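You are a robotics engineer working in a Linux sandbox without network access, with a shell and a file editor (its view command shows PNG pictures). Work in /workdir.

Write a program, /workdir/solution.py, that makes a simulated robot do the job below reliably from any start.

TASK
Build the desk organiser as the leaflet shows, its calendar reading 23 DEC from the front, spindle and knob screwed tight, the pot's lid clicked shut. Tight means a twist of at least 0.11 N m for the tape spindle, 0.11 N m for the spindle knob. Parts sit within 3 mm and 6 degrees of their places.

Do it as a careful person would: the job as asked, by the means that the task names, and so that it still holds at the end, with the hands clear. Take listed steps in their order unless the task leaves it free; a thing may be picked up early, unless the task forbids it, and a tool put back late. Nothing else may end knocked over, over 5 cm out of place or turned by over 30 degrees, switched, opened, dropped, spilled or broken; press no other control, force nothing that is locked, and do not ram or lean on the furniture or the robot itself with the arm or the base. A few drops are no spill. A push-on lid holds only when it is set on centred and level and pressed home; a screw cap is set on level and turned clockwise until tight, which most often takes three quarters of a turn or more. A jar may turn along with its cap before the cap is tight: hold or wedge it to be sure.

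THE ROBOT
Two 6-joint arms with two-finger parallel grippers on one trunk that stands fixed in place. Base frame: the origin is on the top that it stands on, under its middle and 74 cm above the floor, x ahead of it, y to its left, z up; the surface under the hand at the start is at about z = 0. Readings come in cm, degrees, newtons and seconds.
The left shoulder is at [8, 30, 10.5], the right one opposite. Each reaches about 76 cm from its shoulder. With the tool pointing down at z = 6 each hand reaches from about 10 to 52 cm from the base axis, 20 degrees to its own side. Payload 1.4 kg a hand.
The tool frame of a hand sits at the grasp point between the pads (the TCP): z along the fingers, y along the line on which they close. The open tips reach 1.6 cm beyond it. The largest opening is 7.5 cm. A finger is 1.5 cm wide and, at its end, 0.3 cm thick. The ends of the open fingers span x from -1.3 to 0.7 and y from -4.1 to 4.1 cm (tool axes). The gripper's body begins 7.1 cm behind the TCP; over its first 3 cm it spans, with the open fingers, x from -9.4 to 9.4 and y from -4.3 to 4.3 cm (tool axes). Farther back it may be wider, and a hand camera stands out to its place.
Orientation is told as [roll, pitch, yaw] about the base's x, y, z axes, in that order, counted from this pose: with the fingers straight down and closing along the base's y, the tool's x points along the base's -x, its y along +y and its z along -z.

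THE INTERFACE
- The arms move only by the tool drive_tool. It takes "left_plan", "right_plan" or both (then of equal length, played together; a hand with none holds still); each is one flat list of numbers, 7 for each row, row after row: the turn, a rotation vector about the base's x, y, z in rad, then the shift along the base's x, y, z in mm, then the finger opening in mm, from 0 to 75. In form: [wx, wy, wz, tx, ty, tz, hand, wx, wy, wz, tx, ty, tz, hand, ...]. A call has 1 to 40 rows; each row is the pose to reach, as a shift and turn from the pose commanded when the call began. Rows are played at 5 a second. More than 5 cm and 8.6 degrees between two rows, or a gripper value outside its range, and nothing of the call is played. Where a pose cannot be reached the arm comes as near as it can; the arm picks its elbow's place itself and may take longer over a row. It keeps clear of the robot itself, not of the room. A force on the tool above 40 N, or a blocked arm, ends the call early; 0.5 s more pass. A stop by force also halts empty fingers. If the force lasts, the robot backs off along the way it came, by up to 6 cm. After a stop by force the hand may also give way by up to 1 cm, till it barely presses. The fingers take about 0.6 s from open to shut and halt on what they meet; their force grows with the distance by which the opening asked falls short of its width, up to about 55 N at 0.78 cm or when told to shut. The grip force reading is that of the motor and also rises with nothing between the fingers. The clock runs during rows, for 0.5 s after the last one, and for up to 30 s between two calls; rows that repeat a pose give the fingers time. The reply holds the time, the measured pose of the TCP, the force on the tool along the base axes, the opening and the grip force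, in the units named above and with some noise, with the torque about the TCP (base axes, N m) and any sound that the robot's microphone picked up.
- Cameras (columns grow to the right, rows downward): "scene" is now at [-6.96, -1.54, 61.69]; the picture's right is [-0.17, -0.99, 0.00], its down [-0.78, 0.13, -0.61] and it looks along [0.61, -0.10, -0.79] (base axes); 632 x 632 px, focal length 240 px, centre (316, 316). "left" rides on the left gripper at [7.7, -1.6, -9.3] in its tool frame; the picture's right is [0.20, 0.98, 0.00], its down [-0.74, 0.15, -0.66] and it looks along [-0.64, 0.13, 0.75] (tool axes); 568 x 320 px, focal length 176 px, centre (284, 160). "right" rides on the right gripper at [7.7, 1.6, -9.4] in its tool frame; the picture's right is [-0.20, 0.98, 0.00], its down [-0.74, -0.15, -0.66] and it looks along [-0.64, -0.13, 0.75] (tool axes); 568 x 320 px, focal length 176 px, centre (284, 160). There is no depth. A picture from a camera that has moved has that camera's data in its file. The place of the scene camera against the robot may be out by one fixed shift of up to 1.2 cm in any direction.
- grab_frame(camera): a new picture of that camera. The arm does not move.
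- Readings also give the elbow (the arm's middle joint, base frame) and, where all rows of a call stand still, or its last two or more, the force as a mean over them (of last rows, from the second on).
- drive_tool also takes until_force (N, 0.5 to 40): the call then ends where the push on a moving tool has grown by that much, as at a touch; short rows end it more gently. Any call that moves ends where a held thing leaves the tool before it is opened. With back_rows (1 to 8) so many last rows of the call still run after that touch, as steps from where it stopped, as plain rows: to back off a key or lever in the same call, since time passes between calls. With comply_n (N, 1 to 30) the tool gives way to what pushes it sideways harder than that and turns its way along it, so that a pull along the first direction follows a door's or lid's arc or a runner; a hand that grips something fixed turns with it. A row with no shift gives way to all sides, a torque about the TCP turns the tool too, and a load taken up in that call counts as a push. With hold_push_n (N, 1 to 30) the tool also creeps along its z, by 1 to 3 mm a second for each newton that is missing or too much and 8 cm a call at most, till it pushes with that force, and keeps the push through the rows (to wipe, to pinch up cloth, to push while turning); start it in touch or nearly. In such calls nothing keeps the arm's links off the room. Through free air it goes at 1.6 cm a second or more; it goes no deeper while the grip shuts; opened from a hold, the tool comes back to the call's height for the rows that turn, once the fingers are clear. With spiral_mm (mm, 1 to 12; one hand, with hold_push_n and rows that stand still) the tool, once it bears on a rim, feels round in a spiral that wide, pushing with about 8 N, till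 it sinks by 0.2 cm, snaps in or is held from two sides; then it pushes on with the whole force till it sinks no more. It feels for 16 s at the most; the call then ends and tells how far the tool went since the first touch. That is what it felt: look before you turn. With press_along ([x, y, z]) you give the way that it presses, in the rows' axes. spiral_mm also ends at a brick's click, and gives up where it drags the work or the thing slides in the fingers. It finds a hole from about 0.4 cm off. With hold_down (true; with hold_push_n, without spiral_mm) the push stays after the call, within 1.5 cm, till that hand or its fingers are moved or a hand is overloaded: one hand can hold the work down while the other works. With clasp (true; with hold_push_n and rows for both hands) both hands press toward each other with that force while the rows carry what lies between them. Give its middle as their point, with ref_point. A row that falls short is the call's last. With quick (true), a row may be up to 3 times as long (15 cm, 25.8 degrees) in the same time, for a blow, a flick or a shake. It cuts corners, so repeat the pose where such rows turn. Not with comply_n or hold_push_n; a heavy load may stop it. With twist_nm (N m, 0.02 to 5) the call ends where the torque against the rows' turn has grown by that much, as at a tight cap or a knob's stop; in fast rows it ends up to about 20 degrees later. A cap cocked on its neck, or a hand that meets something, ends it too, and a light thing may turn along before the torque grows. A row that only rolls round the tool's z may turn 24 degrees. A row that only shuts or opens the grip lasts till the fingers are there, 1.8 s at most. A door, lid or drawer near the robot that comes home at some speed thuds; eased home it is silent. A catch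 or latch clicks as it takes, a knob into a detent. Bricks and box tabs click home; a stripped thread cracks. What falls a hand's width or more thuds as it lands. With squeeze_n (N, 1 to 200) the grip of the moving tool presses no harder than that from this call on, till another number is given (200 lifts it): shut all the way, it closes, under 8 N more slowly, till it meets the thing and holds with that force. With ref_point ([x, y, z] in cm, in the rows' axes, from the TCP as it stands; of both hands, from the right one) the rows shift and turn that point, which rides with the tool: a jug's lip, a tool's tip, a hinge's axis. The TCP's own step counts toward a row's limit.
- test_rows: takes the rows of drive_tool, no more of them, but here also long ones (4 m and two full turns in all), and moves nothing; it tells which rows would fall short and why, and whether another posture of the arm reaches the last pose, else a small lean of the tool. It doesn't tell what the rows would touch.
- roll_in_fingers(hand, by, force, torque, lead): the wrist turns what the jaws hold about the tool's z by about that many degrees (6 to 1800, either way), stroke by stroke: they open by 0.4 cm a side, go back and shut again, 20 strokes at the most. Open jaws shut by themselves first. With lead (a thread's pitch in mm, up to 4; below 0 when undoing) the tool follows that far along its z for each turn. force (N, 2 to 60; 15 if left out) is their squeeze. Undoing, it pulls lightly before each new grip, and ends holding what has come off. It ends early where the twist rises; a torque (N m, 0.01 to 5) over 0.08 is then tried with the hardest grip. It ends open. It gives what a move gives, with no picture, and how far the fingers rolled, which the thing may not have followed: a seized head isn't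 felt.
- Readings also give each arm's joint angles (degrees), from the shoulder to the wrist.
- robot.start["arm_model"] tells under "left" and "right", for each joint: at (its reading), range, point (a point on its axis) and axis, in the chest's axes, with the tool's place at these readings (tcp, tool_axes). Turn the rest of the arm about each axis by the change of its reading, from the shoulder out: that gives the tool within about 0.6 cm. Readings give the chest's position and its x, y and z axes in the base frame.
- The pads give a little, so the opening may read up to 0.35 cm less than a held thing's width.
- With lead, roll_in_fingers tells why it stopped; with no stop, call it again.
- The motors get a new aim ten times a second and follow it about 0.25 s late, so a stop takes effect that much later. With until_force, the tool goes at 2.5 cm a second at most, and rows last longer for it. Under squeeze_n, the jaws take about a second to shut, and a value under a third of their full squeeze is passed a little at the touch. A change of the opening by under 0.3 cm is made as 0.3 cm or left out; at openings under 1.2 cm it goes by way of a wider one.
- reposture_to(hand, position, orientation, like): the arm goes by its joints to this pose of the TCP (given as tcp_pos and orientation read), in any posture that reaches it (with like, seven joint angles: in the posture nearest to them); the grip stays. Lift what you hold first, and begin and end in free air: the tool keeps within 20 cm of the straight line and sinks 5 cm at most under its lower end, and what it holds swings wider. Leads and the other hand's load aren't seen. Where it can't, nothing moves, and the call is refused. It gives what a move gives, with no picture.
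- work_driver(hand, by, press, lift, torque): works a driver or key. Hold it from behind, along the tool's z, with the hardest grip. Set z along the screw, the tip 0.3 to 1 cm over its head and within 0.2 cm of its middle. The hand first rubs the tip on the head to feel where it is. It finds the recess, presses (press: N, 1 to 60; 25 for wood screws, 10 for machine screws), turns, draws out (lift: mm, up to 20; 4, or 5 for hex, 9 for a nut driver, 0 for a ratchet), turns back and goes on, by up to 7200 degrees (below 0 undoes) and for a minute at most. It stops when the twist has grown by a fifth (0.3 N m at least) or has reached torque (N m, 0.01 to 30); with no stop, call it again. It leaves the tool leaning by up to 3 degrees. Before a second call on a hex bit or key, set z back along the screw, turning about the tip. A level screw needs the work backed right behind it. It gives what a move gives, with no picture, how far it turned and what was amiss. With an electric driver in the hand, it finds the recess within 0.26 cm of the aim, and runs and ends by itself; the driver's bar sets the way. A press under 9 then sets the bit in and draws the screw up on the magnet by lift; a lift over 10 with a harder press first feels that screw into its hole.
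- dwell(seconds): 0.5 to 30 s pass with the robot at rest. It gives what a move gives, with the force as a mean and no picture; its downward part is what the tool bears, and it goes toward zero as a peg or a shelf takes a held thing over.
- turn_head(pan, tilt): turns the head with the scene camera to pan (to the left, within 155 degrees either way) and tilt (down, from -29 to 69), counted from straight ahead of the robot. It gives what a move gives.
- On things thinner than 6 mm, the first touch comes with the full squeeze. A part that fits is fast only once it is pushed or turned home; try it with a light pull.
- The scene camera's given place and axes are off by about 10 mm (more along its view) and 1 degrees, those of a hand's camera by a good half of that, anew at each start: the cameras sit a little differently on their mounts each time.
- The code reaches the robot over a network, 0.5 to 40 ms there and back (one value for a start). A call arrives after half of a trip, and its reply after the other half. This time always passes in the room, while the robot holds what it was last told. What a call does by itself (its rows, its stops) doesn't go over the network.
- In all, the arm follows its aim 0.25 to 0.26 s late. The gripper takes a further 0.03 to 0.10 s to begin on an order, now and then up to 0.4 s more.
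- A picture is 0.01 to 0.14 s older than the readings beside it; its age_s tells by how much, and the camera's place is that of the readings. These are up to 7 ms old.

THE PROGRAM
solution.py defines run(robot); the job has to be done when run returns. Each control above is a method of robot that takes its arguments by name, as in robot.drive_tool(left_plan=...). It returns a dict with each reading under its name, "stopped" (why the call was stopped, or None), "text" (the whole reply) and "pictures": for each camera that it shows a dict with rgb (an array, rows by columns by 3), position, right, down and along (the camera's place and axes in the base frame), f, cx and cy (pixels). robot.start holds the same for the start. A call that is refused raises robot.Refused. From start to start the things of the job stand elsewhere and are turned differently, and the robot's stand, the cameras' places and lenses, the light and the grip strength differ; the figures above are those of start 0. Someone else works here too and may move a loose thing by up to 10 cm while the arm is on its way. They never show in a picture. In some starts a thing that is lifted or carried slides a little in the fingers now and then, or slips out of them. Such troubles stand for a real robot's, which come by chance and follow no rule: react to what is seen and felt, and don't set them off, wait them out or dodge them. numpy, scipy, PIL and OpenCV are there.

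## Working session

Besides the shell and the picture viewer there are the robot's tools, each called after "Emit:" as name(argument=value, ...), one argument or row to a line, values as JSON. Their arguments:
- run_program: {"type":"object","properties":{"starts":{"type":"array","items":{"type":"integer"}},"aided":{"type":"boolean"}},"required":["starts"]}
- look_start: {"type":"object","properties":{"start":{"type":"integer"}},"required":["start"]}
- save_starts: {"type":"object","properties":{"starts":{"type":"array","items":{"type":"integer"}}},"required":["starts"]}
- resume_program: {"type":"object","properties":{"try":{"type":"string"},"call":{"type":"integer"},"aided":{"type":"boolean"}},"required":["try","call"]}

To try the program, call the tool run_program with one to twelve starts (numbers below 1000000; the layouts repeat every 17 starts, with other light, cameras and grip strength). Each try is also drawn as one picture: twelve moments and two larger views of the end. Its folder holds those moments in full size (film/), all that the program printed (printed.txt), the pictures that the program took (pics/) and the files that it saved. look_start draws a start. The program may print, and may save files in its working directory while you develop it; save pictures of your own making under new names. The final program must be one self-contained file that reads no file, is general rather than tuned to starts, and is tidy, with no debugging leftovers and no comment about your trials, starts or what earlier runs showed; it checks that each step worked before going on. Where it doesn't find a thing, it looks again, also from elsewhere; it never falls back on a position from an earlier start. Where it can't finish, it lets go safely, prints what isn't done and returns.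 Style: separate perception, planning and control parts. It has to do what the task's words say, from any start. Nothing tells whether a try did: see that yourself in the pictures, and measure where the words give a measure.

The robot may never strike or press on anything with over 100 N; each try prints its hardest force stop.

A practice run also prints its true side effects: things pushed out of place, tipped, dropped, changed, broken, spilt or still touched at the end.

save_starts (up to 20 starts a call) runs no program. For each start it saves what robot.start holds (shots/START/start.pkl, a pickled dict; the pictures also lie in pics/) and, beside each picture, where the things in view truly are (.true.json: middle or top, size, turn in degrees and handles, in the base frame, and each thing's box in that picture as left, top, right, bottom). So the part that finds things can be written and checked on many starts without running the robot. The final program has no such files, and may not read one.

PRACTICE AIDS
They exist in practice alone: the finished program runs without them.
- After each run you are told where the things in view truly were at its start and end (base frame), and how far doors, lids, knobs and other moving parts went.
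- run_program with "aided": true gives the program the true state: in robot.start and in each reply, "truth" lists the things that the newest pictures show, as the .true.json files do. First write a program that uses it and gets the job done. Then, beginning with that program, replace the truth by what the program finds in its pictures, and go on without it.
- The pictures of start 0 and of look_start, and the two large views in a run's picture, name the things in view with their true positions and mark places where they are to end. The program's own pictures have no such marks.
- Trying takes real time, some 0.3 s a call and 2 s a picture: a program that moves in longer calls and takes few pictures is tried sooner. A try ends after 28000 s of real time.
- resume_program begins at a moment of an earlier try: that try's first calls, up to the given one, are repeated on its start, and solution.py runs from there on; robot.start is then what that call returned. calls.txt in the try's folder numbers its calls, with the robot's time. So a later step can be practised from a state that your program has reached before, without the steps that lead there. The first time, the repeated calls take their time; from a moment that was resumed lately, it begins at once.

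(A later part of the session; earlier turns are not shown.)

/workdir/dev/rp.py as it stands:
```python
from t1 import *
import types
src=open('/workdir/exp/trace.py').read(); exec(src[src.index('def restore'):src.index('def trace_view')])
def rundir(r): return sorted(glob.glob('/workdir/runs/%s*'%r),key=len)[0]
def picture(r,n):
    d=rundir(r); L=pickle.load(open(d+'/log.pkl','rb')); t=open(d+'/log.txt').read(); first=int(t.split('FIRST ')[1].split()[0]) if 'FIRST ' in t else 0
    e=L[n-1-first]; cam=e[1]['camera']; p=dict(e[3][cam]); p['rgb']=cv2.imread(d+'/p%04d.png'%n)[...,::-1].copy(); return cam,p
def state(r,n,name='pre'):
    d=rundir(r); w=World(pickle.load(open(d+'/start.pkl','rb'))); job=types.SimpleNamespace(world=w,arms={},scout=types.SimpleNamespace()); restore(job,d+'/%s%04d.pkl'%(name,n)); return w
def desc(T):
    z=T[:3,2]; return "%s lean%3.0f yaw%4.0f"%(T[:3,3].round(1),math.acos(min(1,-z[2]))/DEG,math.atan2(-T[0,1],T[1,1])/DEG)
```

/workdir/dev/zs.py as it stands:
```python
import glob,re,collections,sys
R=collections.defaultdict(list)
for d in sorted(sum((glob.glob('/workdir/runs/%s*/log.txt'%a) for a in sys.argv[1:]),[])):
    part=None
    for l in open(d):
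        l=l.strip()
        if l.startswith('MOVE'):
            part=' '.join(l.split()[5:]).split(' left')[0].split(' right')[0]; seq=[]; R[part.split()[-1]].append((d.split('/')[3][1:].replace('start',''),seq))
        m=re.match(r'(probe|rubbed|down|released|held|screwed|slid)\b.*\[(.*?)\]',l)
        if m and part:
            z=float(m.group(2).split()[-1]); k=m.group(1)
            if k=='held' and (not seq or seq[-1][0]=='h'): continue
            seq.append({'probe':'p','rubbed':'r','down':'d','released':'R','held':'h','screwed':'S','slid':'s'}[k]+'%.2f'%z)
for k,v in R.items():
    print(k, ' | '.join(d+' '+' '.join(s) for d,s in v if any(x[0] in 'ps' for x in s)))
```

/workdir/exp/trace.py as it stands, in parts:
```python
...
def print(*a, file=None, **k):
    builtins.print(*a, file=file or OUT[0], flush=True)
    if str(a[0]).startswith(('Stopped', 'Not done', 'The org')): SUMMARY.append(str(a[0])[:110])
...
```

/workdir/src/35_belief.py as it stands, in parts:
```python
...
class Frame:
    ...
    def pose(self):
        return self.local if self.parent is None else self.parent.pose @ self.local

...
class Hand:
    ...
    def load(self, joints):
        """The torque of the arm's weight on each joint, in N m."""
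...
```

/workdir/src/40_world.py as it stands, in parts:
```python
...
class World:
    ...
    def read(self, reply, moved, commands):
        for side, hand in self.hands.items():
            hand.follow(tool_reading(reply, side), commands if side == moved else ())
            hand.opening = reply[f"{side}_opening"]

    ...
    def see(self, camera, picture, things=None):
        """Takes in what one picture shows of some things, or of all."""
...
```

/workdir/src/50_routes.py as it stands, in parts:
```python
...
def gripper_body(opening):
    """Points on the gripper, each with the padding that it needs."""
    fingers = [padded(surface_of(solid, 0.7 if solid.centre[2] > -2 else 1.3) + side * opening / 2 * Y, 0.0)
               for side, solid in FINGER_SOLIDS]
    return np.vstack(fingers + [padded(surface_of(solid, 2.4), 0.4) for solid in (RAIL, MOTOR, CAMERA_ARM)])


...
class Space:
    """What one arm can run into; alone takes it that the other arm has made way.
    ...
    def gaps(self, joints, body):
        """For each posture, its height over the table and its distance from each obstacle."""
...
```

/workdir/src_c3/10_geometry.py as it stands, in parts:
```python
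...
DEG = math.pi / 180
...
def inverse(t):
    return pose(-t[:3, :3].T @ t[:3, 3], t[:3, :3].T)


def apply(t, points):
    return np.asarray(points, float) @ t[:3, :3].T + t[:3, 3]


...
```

```bash
cd /workdir && python3 dev/zs.py 014 | grep -E "^(cube|cup|bar)" | fold -w 240 | head -30; grep -n -E "MOVE.*(cube|bar|cup)" runs/014_start17/log.txt runs/014_start18/log.txt runs/014_start21/log.txt | cut -c1-200 | head -40
```

```text
cube 14_17 p-0.07 h-0.04 d-0.08 R-0.00 | 14_17 p0.23 r-0.00 h-0.00 d-0.02 R-0.02 | 14_18 p-0.10 h-0.03 d-0.05 R-0.02 | 14_18 p0.56 r0.51 h0.55 d0.53 h1.06 p0.49 r0.51 h0.55 d0.53 h1.06 p0.57 r0.49 h0.54 d0.52 h1.14 p0.36 r0.32 h0.38 d0.34 |
 14_18 p0.49 r0.55 h0.59 d0.59 h1.09 p0.52 r0.50 h0.57 d0.54 h1.10 p0.54 r0.55 h0.58 d0.57 h0.94 p0.49 r0.32 h0.39 d0.36 | 14_18 p0.32 r0.29 h0.38 d0.34 h1.07 p0.51 r0.49 h0.56 d0.54 h1.12 p0.50 r0.34 h0.39 d0.37 h1.12 p0.42 r0.51 h0.55 d0.
54 | 14_18 p0.48 r0.53 h0.57 d0.56 h1.10 p0.34 r0.28 h0.37 d0.32 h1.11 p0.32 r0.28 h0.38 d0.33 h1.17 p0.59 r0.49 h0.53 d0.52 | 14_18 p0.50 r0.52 h0.55 d0.53 h1.15 p0.52 r0.30 h0.38 d0.33 h1.17 p0.35 r0.29 h0.39 d0.35 h1.14 p0.51 r0.52 h0.56
 d0.54 | 14_18 p0.37 r0.32 h0.39 d0.35 h1.11 p0.54 r0.48 h0.53 d0.51 h1.09 p0.54 r0.57 h0.62 d0.61 h1.10 p0.33 r0.28 h0.37 d0.32 | 14_18 p0.50 r0.47 h0.50 d0.49 h1.18 p0.37 r0.27 h0.37 d0.32 h1.04 p0.42 r0.31 h0.38 d0.35 h1.02 p0.38 r0.27 h
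0.37 d0.33 | 14_18 p0.33 r0.24 h0.37 d0.32 h1.08 p0.34 r0.25 h0.36 d0.31 h1.18 p0.35 r0.27 h0.37 d0.32 h1.06 p0.34 r0.29 h0.38 d0.34 | 14_18 p0.55 r0.57 h0.61 d0.59 h1.14 p0.52 r0.56 h0.60 d0.59 h1.03 p0.33 r0.27 h0.36 d0.30 h1.09 p0.43 r0.
45 h0.51 d0.51 | 14_18 p0.35 r0.27 h0.37 d0.32 h1.11 p0.46 r0.49 h0.51 d0.50 h1.12 p0.47 r0.27 h0.37 d0.33 h1.12 p0.49 r0.37 h0.40 d0.40 | 14_18 p0.46 r0.26 h0.36 d0.32 h1.13 p0.31 r0.25 h0.36 d0.32 h1.05 p0.31 r0.27 h0.37 d0.32 h1.16 p0.35
 r0.24 h0.36 d0.31 | 14_21 p0.33 r0.00 h-0.05 d-0.05 R-0.00 | 14_21 p0.35 r0.29 h0.34 d0.30 h1.09 p0.28 r0.26 h0.36 d0.32 h1.04 p0.20 r0.04 h0.07 d0.07 R-0.01 | 14_26 p0.46 r0.41 h0.43 d0.41 h0.67 p0.13 h0.12 d0.11 R0.03 | 14_26 p0.36 r0.34
 h0.44 d0.39 h1.09 p0.73 r0.64 h0.72 d0.69 h1.11 p0.44 r0.36 h0.41 d0.39 h1.07 p0.44 r0.42 h0.49 d0.45 | 14_26 p0.32 r0.01 h0.01 d0.01 R-0.02
bar 14_17 p0.61 r0.31 h0.27 d0.26 h0.92 p0.53 r0.53 h0.54 d0.51 h1.51 p0.53 r0.54 h0.50 d0.49 h0.93 p0.55 r0.31 h0.29 d0.25 | 14_17 p0.00 h0.05 d0.05 R-0.02 | 14_21 p0.23 h0.21 d0.21 R-0.02 | 14_26 p0.45 r0.12 h0.11 d0.08 R0.01
cup 14_17 p0.43 r0.05 h0.07 d0.06 R-0.02 | 14_17 p-0.02 h0.00 d-0.02 R-0.01 | 14_17 p0.11 h0.12 d0.11 R-0.01 | 14_21 p-0.00 h0.02 d0.02 R0.01 | 14_21 p0.51 r0.50 h0.58 d0.55 h1.15 p-0.02 h0.04 d0.03 R-0.02 | 14_21 p0.52 r0.45 h0.52 d0.50 h1
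.27 p0.47 r0.46 h0.54 d0.52 h1.14 p0.47 r0.45 h0.50 d0.48 h1.14 p0.45 r0.44 h0.51 d0.49 | 14_21 p0.48 r0.46 h0.51 d0.48 h1.14 p0.44 r0.44 h0.51 d0.49 h1.02 p0.41 r0.04 h0.03 d-0.00 R0.02 | 14_26 p0.02 h0.04 d0.03 R-0.03 | 14_26 p-0.02 h0.00
 d-0.01 R-0.03 | 14_26 p-0.01 h-0.02 d-0.03 R-0.01
runs/014_start17/log.txt:386:MOVE call 364 cpu 37 teal cube right [ 38.9 -14.3   3.2] lean15 yaw24 -> [ 25.2 -17.8   4.7] lean15 yaw88 seat
runs/014_start17/log.txt:407:MOVE call 383 cpu 40 orange cube left [30.4 17.8  4.2] lean0 yaw-6 -> [25.   4.   2.6] lean0 yaw-30 spot
runs/014_start17/log.txt:419:MOVE call 397 cpu 41 orange cube right [24.9  4.1  2.5] lean0 yaw-30 -> [ 25.1 -21.4   4.1] lean0 yaw-92 seat
runs/014_start17/log.txt:443:MOVE call 419 cpu 44 month bar left [23.  19.1  4.6] lean15 yaw-96 -> [ 21.6 -18.9   3.8] lean15 yaw-92 seat
runs/014_start17/log.txt:492:MOVE call 466 cpu 48 month bar left [ 21.6 -18.7   6.7] lean16 yaw-92 -> [30.6  4.4  2.3] lean15 yaw-45 spot
runs/014_start17/log.txt:497:MOVE call 472 cpu 50 month bar right [31.   4.   2.3] lean1 yaw135 -> [ 21.5 -19.3   3.8] lean0 yaw88 seat
runs/014_start17/log.txt:560:MOVE call 532 cpu 56 teal cup right [ 37.2 -50.5   8.2] lean0 yaw70 -> [ 30.8 -19.    8.8] lean0 yaw-72 seat
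runs/014_start17/log.txt:580:MOVE call 549 cpu 57 orange cup right [ 39.6 -62.7   6.6] lean7 yaw-150 -> [ 30.5 -25.3   7.3] lean7 yaw-92 seat
runs/014_start17/log.txt:599:MOVE call 564 cpu 59 yellow cup right [ 37.5 -42.5   5.2] lean0 yaw-110 -> [ 30.3 -31.4   5.8] lean0 yaw-92 seat
runs/014_start18/log.txt:334:MOVE call 313 cpu 32 teal cube right [43.5  6.6  2.8] lean45 yaw70 -> [ 25.1 -16.1   4.3] lean45 yaw177 seat
runs/014_start18/log.txt:355:MOVE call 333 cpu 37 orange cube left [31.7 17.8  4.2] lean0 yaw1 -> [13.  10.   2.6] lean0 yaw-15 spot
runs/014_start18/log.txt:366:MOVE call 347 cpu 38 orange cube right [13.1  9.9  2.5] lean7 yaw-16 -> [ 26.  -20.2   4. ] lean7 yaw-93 seat
runs/014_start18/log.txt:414:MOVE call 392 cpu 40 orange cube right [ 26.1 -20.1   6.7] lean7 yaw-92 -> [ 26.  -20.2   4.1] lean7 yaw-92 seat
runs/014_start18/log.txt:456:MOVE call 430 cpu 43 orange cube right [ 26.  -20.2   6.7] lean7 yaw-92 -> [ 26.  -20.2   4.1] lean7 yaw-92 seat
runs/014_start18/log.txt:497:MOVE call 468 cpu 46 orange cube right [ 26.  -20.2   6.7] lean7 yaw-92 -> [ 26.  -20.2   4.1] lean7 yaw-92 seat
runs/014_start18/log.txt:541:MOVE call 509 cpu 48 orange cube right [ 26.1 -20.2   6.8] lean7 yaw-92 -> [ 26.  -20.2   4.1] lean7 yaw-92 seat
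runs/014_start18/log.txt:582:MOVE call 546 cpu 51 orange cube right [ 26.1 -20.2   6.7] lean7 yaw-92 -> [ 26.  -20.2   4.1] lean7 yaw-92 seat
runs/014_start18/log.txt:626:MOVE call 587 cpu 53 orange cube right [ 26.  -20.2   6.7] lean7 yaw-92 -> [ 26.  -20.2   4.1] lean7 yaw-92 seat
runs/014_start18/log.txt:670:MOVE call 626 cpu 55 orange cube right [ 26.  -20.2   6.5] lean7 yaw-92 -> [ 26.  -20.2   4.1] lean7 yaw-92 seat
runs/014_start18/log.txt:712:MOVE call 665 cpu 58 orange cube right [ 26.  -20.2   6.6] lean7 yaw-92 -> [ 26.  -20.2   4.1] lean7 yaw-92 seat
runs/014_start18/log.txt:752:MOVE call 701 cpu 61 orange cube right [ 26.2 -20.1   6.8] lean7 yaw-92 -> [ 26.  -20.1   4.1] lean7 yaw-92 seat
runs/014_start18/log.txt:793:MOVE call 738 cpu 64 orange cube right [ 26.1 -20.2   6.7] lean7 yaw-92 -> [ 26.  -20.1   4.1] lean7 yaw-92 seat
runs/014_start21/log.txt:319:MOVE call 303 cpu 43 teal cube left [44.9 14.   2.6] lean0 yaw73 -> [28.   7.   2.6] lean0 yaw-75 spot
runs/014_start21/log.txt:330:MOVE call 316 cpu 49 teal cube right [27.3  7.   2.3] lean45 yaw15 -> [39.6 -1.6  2.4] lean45 yaw135 spot
runs/014_start21/log.txt:342:MOVE call 330 cpu 50 teal cube right [39.5 -1.7  2.9] lean8 yaw135 -> [ 26.4 -15.9   4.1] lean7 yaw-90 seat
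runs/014_start21/log.txt:354:MOVE call 340 cpu 50 teal cube right [ 26.3 -15.8   6.6] lean7 yaw-90 -> [ 26.4 -15.9   5.5] lean9 yaw-89 seat
runs/014_start21/log.txt:369:MOVE call 354 cpu 54 orange cube left [29.1 19.7  4.2] lean0 yaw-85 -> [25.   7.   2.6] lean0 yaw-120 spot
runs/014_start21/log.txt:380:MOVE call 367 cpu 55 orange cube right [25.   7.   2.5] lean8 yaw-30 -> [ 26.5 -20.    4.1] lean7 yaw-90 seat
runs/014_start21/log.txt:418:MOVE call 402 cpu 58 month bar left [21.6 19.5  4.7] lean15 yaw-86 -> [ 22.9 -17.5   3.8] lean15 yaw-90 seat
runs/014_start21/log.txt:480:MOVE call 462 cpu 64 teal cup right [ 21.5 -55.7   8.2] lean0 yaw-70 -> [ 32.1 -17.1   8.8] lean0 yaw-70 seat
runs/014_start21/log.txt:499:MOVE call 476 cpu 65 orange cup right [ 41.2 -48.7   6.7] lean0 yaw70 -> [ 32.1 -23.3   7.3] lean0 yaw-50 seat
runs/014_start21/log.txt:531:MOVE call 505 cpu 67 yellow cup right [ 39.9 -39.5   5.2] lean0 yaw80 -> [ 32.2 -29.5   5.8] lean0 yaw-90 seat
runs/014_start21/log.txt:578:MOVE call 546 cpu 70 yellow cup right [ 32.1 -29.3   8.4] lean0 yaw-90 -> [ 32.2 -29.4   5.9] lean0 yaw-90 seat
```

```bash
cd /workdir && sed -n 366,460p runs/014_start18/log.txt | grep -v "^   >" | grep -v look | cut -c1-170 | head -70; cat dev/zm.py | head -30
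```

```text
MOVE call 347 cpu 38 orange cube right [13.1  9.9  2.5] lean7 yaw-16 -> [ 26.  -20.2   4. ] lean7 yaw-93 seat
  pick orange cube seen True [ 0.01 -0.01 -0.  ] [ 0.11 -0.1  -0.07]
  settle [ 0.08  0.05 -0.09] [-0.28 -0.35  0.07]
  settle [-0.02  0.05 -0.07] [ 0.09  0.07 -0.09]
  gripped 3.52 3.6
  grasped None
  held True True [ 0.01  0.    0.    0.07  0.1  -0.1 ] [0.03 0.05 2.81]
  held True True [ 0.01  0.   -0.    0.08  0.31 -0.18] [-0.06 -0.07  1.07]
  settle [ 0.07 -0.07 -0.12] [-0.05 -0.23 -0.12]
  settle [0.07 0.03 0.09] [-0.1   0.22  0.1 ]
  settle [-0.09  0.01 -0.01] [0.3  0.03 0.12]
  probe 0.2 [-0.02  0.08  0.56]
  rubbed [0.02 0.08 0.51]
  held True True [ 0.01 -0.   -0.    0.06  0.44 -0.21] [0.04 0.09 0.55]
  down False [0.04 0.09 0.53]
  held True True [ 0.01 -0.   -0.01  0.02  0.34 -0.21] [-0.01  0.14  1.06]
  settle [-0.14  0.   -0.11] [0.16 0.25 0.13]
  settle [-0.14 -0.07 -0.14] [ 0.29 -0.39  0.11]
  settle [0.06 0.01 0.05] [-0.17 -0.03 -0.2 ]
  probe 0.2 [-0.    0.03  0.49]
  rubbed [0.01 0.03 0.51]
  held True True [ 0.01 -0.   -0.   -0.    0.4  -0.25] [0.01 0.01 0.55]
  down False [0.01 0.01 0.53]
  held True True [-0.   -0.    0.   -0.05  0.42 -0.26] [-0.02  0.    1.06]
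  settle [-0.   -0.02 -0.11] [-0.16  0.06  0.09]
  probe 0.2 [-0.01  0.12  0.57]
  rubbed [0.04 0.15 0.49]
  held True True [ 0.   -0.01 -0.   -0.1   0.51 -0.3 ] [0.04 0.15 0.54]
  down False [0.04 0.15 0.52]
  held True True [ 0.01 -0.01 -0.01 -0.14  0.38 -0.29] [0.   0.13 1.14]
  settle [-0.13  0.01 -0.19] [-0.07  0.01  0.11]
  settle [-0.13 -0.02 -0.15] [ 0.45 -0.13 -0.03]
  settle [ 0.07  0.01 -0.06] [ 0.12 -0.01  0.25]
  probe 0.2 [-0.11  0.22  0.36]
  rubbed [-0.3   0.04  0.32]
  held True True [ 0.01 -0.01 -0.   -0.11  0.44 -0.35] [-0.33  0.02  0.38]
  down False [-0.33  0.02  0.34]
  SETBACK the orange cube did not go in
MOVE call 392 cpu 40 orange cube right [ 26.1 -20.1   6.7] lean7 yaw-92 -> [ 26.  -20.2   4.1] lean7 yaw-92 seat
  held True True [ 0.02 -0.02 -0.01 -0.22  0.14 -0.32] [0.04 0.09 2.68]
  held True True [ 0.02 -0.02 -0.01 -0.21  0.22 -0.29] [0.1  0.11 1.09]
  settle [-0.1   0.11 -0.14] [-0.21  0.17 -0.07]
  settle [-0.06 -0.04 -0.07] [ 0.29 -0.18 -0.15]
  settle [-0.03 -0.02 -0.02] [ 0.15 -0.06  0.18]
  probe 0.2 [0.08 0.06 0.49]
  rubbed [-0.01  0.09  0.55]
  held True True [ 0.02 -0.02 -0.02 -0.19  0.37 -0.31] [0.01 0.06 0.59]
  down False [0.01 0.06 0.59]
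  held True True [ 0.02 -0.02 -0.02 -0.21  0.37 -0.31] [0.05 0.17 1.09]
  settle [-0.16  0.07 -0.14] [ 0.02  0.25 -0.14]
  settle [-0.12 -0.07 -0.12] [0.46 0.02 0.14]
  settle [0.09 0.11 0.05] [-0.32 -0.04  0.12]
  probe 0.2 [-0.01  0.18  0.52]
  rubbed [-0.03  0.2   0.5 ]
  held True True [ 0.02 -0.02 -0.02 -0.21  0.33 -0.32] [-0.02  0.19  0.57]
  down False [-0.02  0.19  0.54]
  held True True [ 0.02 -0.02 -0.02 -0.25  0.34 -0.32] [-0.09  0.07  1.1 ]
  settle [-0.08 -0.08 -0.15] [0.08 0.08 0.06]
  settle [-0.06 -0.04 -0.11] [ 0.15 -0.05  0.04]
  settle [ 0.02 -0.05  0.05] [-0.15 -0.23  0.1 ]
  probe 0.2 [0.03 0.12 0.54]
  rubbed [0.03 0.11 0.55]
  held True True [ 0.02 -0.02 -0.02 -0.27  0.34 -0.34] [0.05 0.12 0.58]
  down False [0.05 0.12 0.57]
  held True True [ 0.02 -0.02 -0.01 -0.29  0.38 -0.36] [-0.02  0.06  0.94]
  settle [-0.05 -0.02  0.01] [-0.19 -0.09  0.25]
  probe 0.2 [0.05 0.18 0.49]
  rubbed [-0.19 -0.01  0.32]
  held True True [ 0.01 -0.02 -0.01 -0.33  0.41 -0.44] [-0.18 -0.03  0.39]
  down False [-0.18 -0.03  0.36]
from rp import *
# zm.py RUN part local-point calls... : zoomed raw crops round a point of a part, with the model's edges
run,name,pt=sys.argv[1],sys.argv[2],np.array(eval(sys.argv[3]),float); ims=[]; R=28; K=8
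for n in map(int,sys.argv[4:]):
    w=state(run,n); cam,p=picture(run,n); v=w.see(cam,p); t=w.things[name]; C=inverse(w.cameras[cam].pose)
    cands=[apply(C@t.pose,pt*s) for s in ([1,1,1],[-1,1,1])]; c=v.project(min(cands,key=norm)).round().astype(int)
    a=np.pad((255*(v.rgb/255.)**.7).astype('u1'),((R,R),(R,R),(0,0)))[max(c[1],0):c[1]+2*R,max(c[0],0):c[0]+2*R]; a=cv2.resize(a,None,fx=K,fy=K,interpolation=cv2.INTER_CUBIC)
    for x,col in ((t,(255,0,0)),(w.base,(0,255,0))):
        pr=EdgeProbe(v,x.shape,C@x.pose,w.cameras[cam].pose[2,:3],w.blockers(v,x))
        for u in (v.project(apply(C@x.pose,pr.local))-c+R+.5)*K: cv2.circle(a,(int(u[0]),int(u[1])),2,col,-1)
    a=a[::-1,::-1].copy(); cv2.putText(a,str(n),(5,20),0,.7,(255,255,0),2); ims.append(a)
    sl=relation(w.base,t)[1]; print(n,seat_error(w,t)[0].round(2),np.sqrt(np.diag(w.belief.spread(sl))).round(3))
grid('a',ims,4)
```

```bash
cd /workdir && for s in 20 22 26; do echo == $s; tail -32 runs/014_start$s/log.txt | grep -v "^   >" | cut -c1-190 | tail -22; done
```

```text
== 20
  held True True [ 0.07 -0.16 -0.   -0.02  0.08 -1.31] [-17.36 -16.28   0.72]
  look 316 left 
  released True [-17.26 -16.41  -1.53] 166.85
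MOVE call 316 cpu 41 teal cube left [13.5  4.   2.3] lean45 yaw15 -> [43.1  7.5  2.4] lean45 yaw-105 spot
  look 318 left 
  pick teal cube seen True [0.02 0.01 0.  ] [ 0.02 -0.09  0.25]
  settle [-0.12  0.02 -0.07] [0.23 0.23 0.1 ]
  settle [ 0.1  -0.08 -0.69] [ 0.15 -0.25  0.06]
  settle [ 0.15 -0.07 -0.65] [ 0.12 -0.46 -0.1 ]
  settle [ 0.11 -0.01 -0.62] [-0.14 -0.68 -0.31]
  gripped 3.52 3.6
  grasped None
  look 326 left 
  held False False [0. 0. 0. 0. 0. 0.] [-22.24  13.46   0.25]
  SETBACK the teal cube has slid in the fingers
MOVE call 326 cpu 45 teal cube left [43.4  8.2  3.9] lean46 yaw-105 -> [40.6  8.   2.3] lean44 yaw-120 spot
  look 328 left 
  held True True [-0.08 -0.41 -0.07  1.85  0.27 -0.51] [-21.91  10.21   0.06]
  look 333 left 
  released True [-21.92  10.22  -1.45] 64.64
MOVE call 333 cpu 46 teal cube left [39.6  7.   2.6] lean15 yaw-29 -> [ 28.2 -14.1   4. ] lean15 yaw-94 seat
calls 335 cpu 46.516717464 {'drive_tool': 1063, 'grab_frame': 74}
== 22
  pick blue roll seen True [0.01 0.01 0.01] [-0.16 -0.06 -0.  ]
  settle [-0.01  0.19 -0.03] [-0.38  0.51 -0.11]
  settle [ 0.09 -0.04  0.12] [-0.53  0.01  0.05]
  settle [0.   0.04 0.09] [0.16 0.32 0.12]
  gripped 4.43 4.6
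  grasped None
  look 118 right 
  held True True [-0.    0.01  0.1  -0.08  0.44  0.  ] [0.12 0.01 4.76]
  look 120 right 
  held True True [-0.    0.02  0.11 -0.07  0.56 -0.  ] [-0.12 -0.05  2.28]
  settle [ 0.07 -0.12  0.12] [ 0.71 -0.05  0.03]
  settle [-0.03 -0.06  0.11] [ 0.25 -0.05  0.23]
  settle [-0.01  0.02  0.12] [ 0.05 -0.06 -0.02]
  probe 1.62 [-0.01 -0.04  1.28]
  probe 0.2 [-0.03 -0.   -0.13]
  look 125 right 
  held True True [ 0.01  0.02  0.12 -0.11  0.64  0.  ] [-0.03 -0.06 -0.03]
  down True [-0.03 -0.06 -0.04]
  look 128 right 
  released True [-0.02 -0.09 -0.01] 0.07
MOVE call 128 cpu 18 knob right [ 28.1 -66.4   1.9] lean0 yaw-150 -> [ 28.2 -29.2   8.9] lean0 yaw46 seat
calls 130 cpu 18.880140943 {'drive_tool': 429, 'grab_frame': 31}
== 26
  final white divider True [-0.06  0.03  0.02] 1.36
  final teal cube True [-0.07 -0.01  0.27] 8.43
  final orange cube True [-0.05 -0.06  0.02] 0.4
  final month bar True [ 0.01 -0.06  0.01] 0.44
  final pot False [ 0.05 -0.04  0.05] 0.23
  final lid True [ 0.   -0.01 -0.03] 0.35
  final teal cup True [0.   0.02 0.01] 0.4
  final orange cup True [-0.05 -0.01 -0.01] 0.28
  final yellow cup True [-0.02  0.03  0.  ] 0.25
  view green roll [ 23.59 -30.45   4.4 ] right
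  look 585 right green roll?
  view green roll [ 23.57 -30.49   4.35] right
  look 587 right green roll?
  view green roll [ 23.6  -30.47   4.29] right
  look 589 right green roll?
  view green roll [ 23.6  -30.47   4.29] right
  look 591 right green roll?
  view green roll [ 23.6  -30.47   4.28] right
  look 593 right green roll?
  view green roll [ 23.61 -30.47   4.27] right
  look 595 right green roll?
calls 597 cpu 61.603297075 {'drive_tool': 1730, 'grab_frame': 160}
```

```bash
cd /workdir && tail -62 runs/014_start20/log.txt | head -44 | cut -c1-260; cat dev/ov.py; cat dev/rp.py
```

```text
  look 274 left 
  pick white divider seen True [ 0.01  0.01 -0.  ] [-0.   -0.    0.01]
  settle [ 0.24 -0.31 -0.02] [ 0.04 -0.3   0.32]
  settle [ 0.01 -0.1   0.29] [ 0.51 -0.11  0.11]
  settle [-0.08 -0.12  0.06] [ 0.12 -0.01  0.13]
  settle [ 0.01  0.06 -0.07] [ 0.29  0.02 -0.01]
  gripped 0.51 0.6
  grasped None
  look 281 scene 
  scene True True [ 0.04  0.01 -0.02  0.08 -0.36  0.03] [ 0.29 -0.06  3.42]
  look 282 left 
  held True True [ 0.05  0.   -0.07  0.25 -0.41  0.06] [ 0.3  -0.17  3.39]
  look 284 scene 
  scene True True [ 0.04  0.   -0.09  0.27 -0.4   0.06] [0.36 0.08 2.25]
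  look 285 left 
  held True True [ 0.05 -0.   -0.1   0.33 -0.32  0.08] [ 0.42 -0.12  2.23]
  settle [ 0.13 -0.01 -0.12] [-0.27 -0.08  0.04]
  settle [-0.06 -0.16  0.09] [ 0.39 -0.13 -0.19]
  settle [-0.   -0.1  -0.01] [-0.14  0.06  0.06]
  probe 0.87 [0.6  0.04 0.77]
  slid [-0.04  0.12  0.64]
  probe 0.2 [0.09 0.03 0.11]
  look 293 scene 
  scene False True [ 0.05 -0.   -0.1   0.33 -0.32  0.08] [0.09 0.03 0.14]
  look 294 left 
  held True True [ 0.04 -0.01 -0.12  0.33 -0.28  0.04] [ 0.09 -0.08  0.14]
  down True [ 0.09 -0.08  0.11]
  look 299 left 
  released True [ 0.   -0.01 -0.01] 0.08
MOVE call 299 cpu 36 teal cube left [46.2 20.   2.6] lean0 yaw-55 -> [13.   4.   2.6] lean0 yaw-75 spot
  look 302 left 
  pick teal cube seen True [-0.    0.   -0.06] [-0.    0.02 -0.1 ]
  settle [-0.06  0.01 -0.47] [ 0.27  0.39 -0.22]
  settle [ 0.14 -0.03  0.21] [-0.07 -0.13  0.26]
  settle [-0.09  0.24 -0.17] [-0.02  0.03 -0.28]
  settle [0.19 0.02 0.43] [-0.31 -0.36 -0.18]
  settle [0.09 0.04 0.12] [-0.01 -0.16  0.07]
  gripped 3.52 3.6
  grasped None
  look 311 left 
  held True True [ 0.07 -0.16 -0.   -0.02  0.08 -1.31] [-17.36 -16.28   0.72]
  look 316 left 
  released True [-17.26 -16.41  -1.53] 166.85
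MOVE call 316 cpu 41 teal cube left [13.5  4.   2.3] lean45 yaw15 -> [43.1  7.5  2.4] lean45 yaw-105 spot
import sys,cv2,numpy as np,glob
# ov.py RUN calls... [c=crop] : sheet of overlay pictures
run=sorted(glob.glob('/workdir/runs/%s*'%sys.argv[1]),key=len)[0]; ims=[]; crop=False
for a in sys.argv[2:]:
    if a=='c': crop=True; continue
    if a=='f': crop=False; continue
    im=cv2.imread(run+'/o%04d.jpg'%int(a))
    if im is None: print('no',a); continue
    if im.shape[0]>700: im=cv2.resize(im[380:948,200:1210],(1136,640))
    im=im[130:550,360:780] if crop else im
    im=cv2.resize(im,None,fx=1.2 if crop else .8,fy=1.2 if crop else .8,interpolation=cv2.INTER_AREA); cv2.putText(im,a,(5,20),0,.7,(0,255,255),2); ims.append(im)
rows=[[]]
for im in ims:
    if sum(x.shape[1] for x in rows[-1])+im.shape[1]>2030: rows.append([])
    rows[-1].append(im)
rows=[np.hstack([np.pad(x,((0,512-x.shape[0]),(0,0),(0,0))) for x in r]) for r in rows]; W=max(r.shape[1] for r in rows)
cv2.imwrite('/workdir/v/a.png',np.vstack([np.pad(r,((0,0),(0,W-r.shape[1]),(0,0))) for r in rows]))
from t1 import *
import types
src=open('/workdir/exp/trace.py').read(); exec(src[src.index('def restore'):src.index('def trace_view')])
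def rundir(r): return sorted(glob.glob('/workdir/runs/%s*'%r),key=len)[0]
def picture(r,n):
    d=rundir(r); L=pickle.load(open(d+'/log.pkl','rb')); t=open(d+'/log.txt').read(); first=int(t.split('FIRST ')[1].split()[0]) if 'FIRST ' in t else 0
    e=L[n-1-first]; cam=e[1]['camera']; p=dict(e[3][cam]); p['rgb']=cv2.imread(d+'/p%04d.png'%n)[...,::-1].copy(); return cam,p
def state(r,n,name='pre'):
    d=rundir(r); w=World(pickle.load(open(d+'/start.pkl','rb'))); job=types.SimpleNamespace(world=w,arms={},scout=types.SimpleNamespace()); restore(job,d+'/%s%04d.pkl'%(name,n)); return w
def desc(T):
    z=T[:3,2]; return "%s lean%3.0f yaw%4.0f"%(T[:3,3].round(1),math.acos(min(1,-z[2]))/DEG,math.atan2(-T[0,1],T[1,1])/DEG)
```

```bash
cd /workdir/dev && cat > cc.py <<'EOF'
import sys,pickle,glob,numpy as np
# cc.py RUN from to : the calls with readings
d=sorted(glob.glob('/workdir/runs/%s*'%sys.argv[1]),key=len)[0]; L=pickle.load(open(d+'/log.pkl','rb'))
t=open(d+'/log.txt').read(); first=int(t.split('FIRST ')[1].split()[0]) if 'FIRST ' in t else 0
for n in range(int(sys.argv[2]),min(int(sys.argv[3]),len(L)+first)+1):
    name,kw,r,_=L[n-1-first]
    if name!='drive_tool': print(n,name,kw); continue
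    s='left' if 'left_plan' in kw else 'right'; p=np.array(kw[s+'_plan']).reshape(-1,7)
    keys = ('clock', 'left', 'right', 'chest', 'head pan', 'stops so far')
    extra = [l for l in r['text'].split('\n') if l.strip() and not l.startswith(keys)]
    print(n,s[0],len(p),p[-1,3:].round(0),'tcp',r[s+'_tcp_pos'],'F',r[s+'_wrist_force'],'op',r[s+'_opening'],'q',np.round(r[s+'_joint angles'][:6],0),r['stopped'] or '',' '.join(extra)[:200])
EOF
python3 cc.py 014_start20 316 335; cd ..; python3 dev/ov.py 014_start20 f 316 318 326 328 333 
```

```text
316 grab_frame {'camera': 'left'}
317 l 22 [  5.  10. -12.  50.] tcp [13.03, 3.99, 5.84] F [0.5, 0.1, 1.9] op 5.03 q [ 46.  23.   0. 113.  69.  52.]  
318 grab_frame {'camera': 'left'}
319 l 6 [ -5.  -0. -35.  50.] tcp [12.69, 4.05, 2.99] F [0.6, 1.6, 6.0] op 4.99 q [ 46.  26.   0. 116.  62.  51.]  
320 l 3 [ 1. -0. -7. 50.] tcp [12.66, 4.05, 2.95] F [-3.1, 4.5, 8.8] op 4.99 q [ 46.  27.   0. 116.  62.  51.]  
321 l 3 [ 1. -1. -6. 50.] tcp [12.75, 4.0, 2.92] F [-1.1, 4.7, 15.0] op 4.96 q [ 46.  27.   0. 116.  62.  51.]  
322 l 3 [ 1. -0. -6. 50.] tcp [12.74, 3.95, 2.91] F [-0.5, 6.1, 15.7] op 4.96 q [ 46.  27.   0. 116.  62.  51.]  
323 l 1 [0. 0. 0. 0.] tcp [12.82, 3.69, 2.93] F [-0.4, 3.2, 16.1] op 3.52 q [ 46.  27.   0. 116.  62.  50.]  
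324 l 6 [ 5. -3. 29.  0.] tcp [13.13, 3.64, 3.19] F [-0.4, 1.0, -1.0] op 3.52 q [ 46.  26.   0. 115.  62.  51.]  
325 l 35 [303.  42.   9.   0.] tcp [43.69, 7.68, 4.13] F [-0.5, -1.2, 0.3] op 3.52 q [19. 34.  0. 85. 56. 44.]  
326 grab_frame {'camera': 'left'}
327 l 8 [-29.  -1.   0.   0.] tcp [40.82, 7.69, 3.93] F [-2.2, 0.4, -0.6] op 3.52 q [21. 36.  0. 81. 70. 46.]  
328 grab_frame {'camera': 'left'}
329 l 4 [  1.   5. -15.   0.] tcp [40.84, 8.05, 2.48] F [-2.5, 0.1, 0.4] op 3.52 q [20. 38.  0. 82. 70. 44.]  
330 l 4 [-0. -2. -2.  0.] tcp [40.82, 7.93, 2.44] F [0.5, -0.1, 0.5] op 3.52 q [20. 38.  0. 82. 69. 44.]  
331 l 3 [1. 1. 1. 0.] tcp [40.86, 8.0, 2.45] F [-2.2, -0.3, -0.7] op 3.52 q [20. 38.  0. 82. 69. 44.]  
332 l 8 [ 2.  2. 37. 50.] tcp [40.83, 8.16, 5.59] F [0.1, -0.5, -0.5] op 5.03 q [20. 37.  0. 77. 77. 44.]  
333 grab_frame {'camera': 'left'}
334 l 28 [-11. -16.   6.  50.] tcp [39.93, 6.62, 6.93] F [-0.8, -1.6, 2.3] op 5.03 q [35. 24.  0. 87. 50. 92.]  
335 grab_frame {'camera': 'left'}
```

View /workdir/v/a.png

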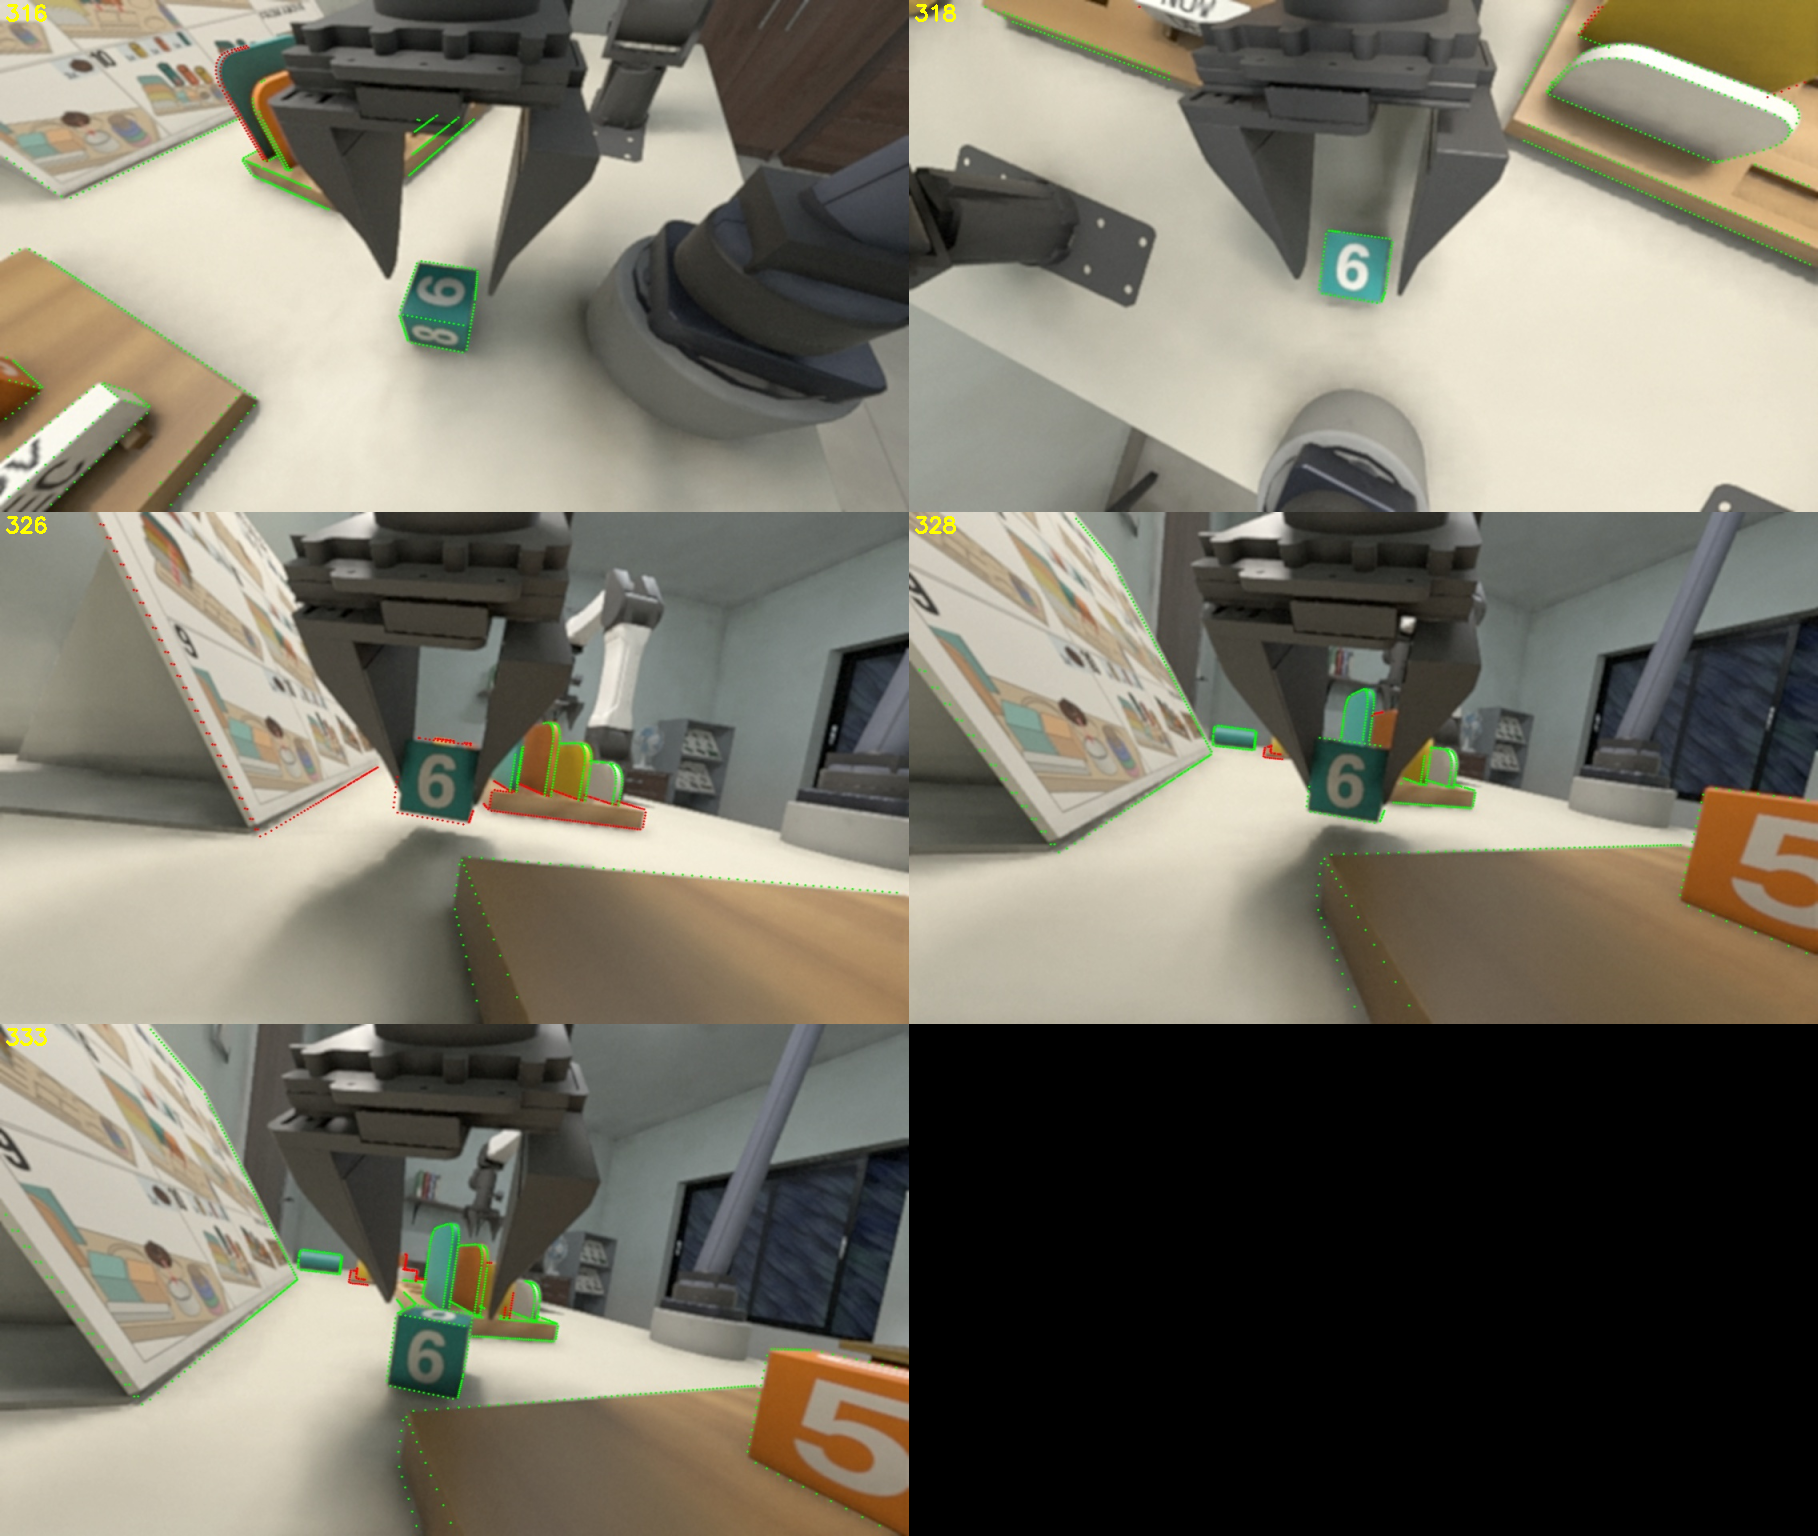

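```bash
cd /workdir/dev && cat > /tmp/q.py <<'EOF'
from rp import *
d=rundir('014_start20'); L=pickle.load(open(d+'/log.pkl','rb'))
for n in range(317,325):
    r=L[n-1][2]
    if 'left_torque' in r: print(n,r['left_wrist_force'],r['left_torque'],r['left_orientation'],r['left_joint angles'])
w=state('014_start20',318); cam,p=picture('014_start20',318); w.see(cam,p)
h=w.hands['left']; print(h.errors[:6]/DEG)
w.read(L[322-1][2],'left',[]); print(h.pose.round(2))
for pt in [(-9.2,4.9,-6.3),(-9.2,-4.9,-6.3),(-9.4,4.3,-7.1),(-9.4,-4.3,-7.1),(-9.4,4.3,-9.3),(-9.4,-4.3,-9.3),(-7.3,4.9,-5.8)]:
    q=apply(h.pose,pt); print(pt,q.round(2),'base',apply(inverse(w.base.pose),q).round(1),'rack',apply(inverse(w.things['rack'].pose),q).round(1))
print(h.points.round(1))
sp=Space(w,'left',w.things['teal cube']); print(np.sort(sp.gaps(h.joints[None],gripper_body(5))[0])[:4])
EOF
OMP_NUM_THREADS=1 PYTHONPATH=. python3 /tmp/q.py
```

```text
Traceback (most recent call last):
  File "/tmp/q.py", line 1, in <module>
    from rp import *
  File "/workdir/dev/rp.py", line 1, in <module>
    from t1 import *
  File "/workdir/dev/t1.py", line 1, in <module>
    from lib import *
  File "/workdir/dev/lib.py", line 3, in <module>
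    exec('\n'.join(open(f).read() for f in sorted(glob.glob('/workdir/src/*.py'))))
    ~~~~^^^^^^^^^^^^^^^^^^^^^^^^^^^^^^^^^^^^^^^^^^^^^^^^^^^^^^^^^^^^^^^^^^^^^^^^^^^
  File "<string>", line 6, in <module>
ModuleNotFoundError: No module named 'cv2'
```

```bash
cd /workdir/dev && cp /tmp/q.py q.py && OMP_NUM_THREADS=1 python3 q.py
```

```text
317 [0.5, 0.1, 1.9] [0.05, 0.0, -0.01] [-3.9, 44.1, 10.6] [46.1, 23.2, 0.0, 112.6, 68.6, 51.8, 49.8]
319 [0.6, 1.6, 6.0] [0.05, -0.78, 0.26] [-4.2, 44.6, 10.3] [46.4, 26.5, 0.0, 115.7, 62.2, 51.2, 49.8]
320 [-3.1, 4.5, 8.8] [-0.01, -1.02, 0.35] [-4.4, 44.8, 10.1] [46.4, 26.6, 0.0, 115.7, 62.2, 51.1, 49.6]
321 [-1.1, 4.7, 15.0] [-0.03, -1.57, 0.5] [-4.9, 45.0, 9.9] [46.2, 26.8, 0.0, 115.7, 62.0, 50.8, 49.3]
322 [-0.5, 6.1, 15.7] [-0.1, -1.78, 0.51] [-4.9, 45.0, 10.0] [46.3, 26.9, 0.0, 115.6, 61.9, 50.7, 49.5]
323 [-0.4, 3.2, 16.1] [0.39, -1.54, 0.04] [-5.1, 45.2, 10.5] [46.3, 27.0, 0.0, 115.5, 61.5, 50.2, 50.1]
324 [-0.4, 1.0, -1.0] [-0.05, 0.12, -0.02] [-4.7, 44.6, 11.1] [46.1, 26.5, 0.0, 115.0, 62.1, 50.8, 50.6]
[ 1.018  0.078  0.577  2.26   0.508 -0.903]
[[-0.68 -0.26 -0.69 13.38]
 [-0.18  0.96 -0.19  4.03]
 [ 0.71 -0.01 -0.7   2.91]
 [ 0.    0.    0.    1.  ]]
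(-9.2, 4.9, -6.3) [22.65 11.63  0.73] base [-28.4  -9.    0.7] rack [ -8.5 -13.4   0.7]
(-9.2, -4.9, -6.3) [25.22  2.17  0.78] base [-19.1  -5.8   0.8] rack [ -6.1 -22.9   0.8]
(-9.4, 4.3, -7.1) [23.49 11.24  1.15] base [-28.   -8.1   1.2] rack [ -7.7 -13.8   1.2]
(-9.4, -4.3, -7.1) [25.75  2.94  1.2 ] base [-19.9  -5.3   1.2] rack [ -5.6 -22.1   1.2]
(-9.4, 4.3, -9.3) [25.   11.66  2.69] base [-28.6  -6.6   2.7] rack [ -6.2 -13.4   2.7]
(-9.4, -4.3, -9.3) [27.26  3.36  2.74] base [-20.4  -3.9   2.7] rack [ -4.1 -21.7   2.7]
(-7.3, 4.9, -5.8) [21.02 11.19  1.74] base [-27.8 -10.6   1.7] rack [-10.2 -13.8   1.7]
[[ 6.8 29.4 -0.1]
 [ 8.  27.9 10.4]
 [16.1 19.2 34. ]
 [30.1  5.6 18. ]
 [27.8  8.  11.4]
 [27.8  8.  11.4]]
[0.667 0.73  2.129 2.693]
```

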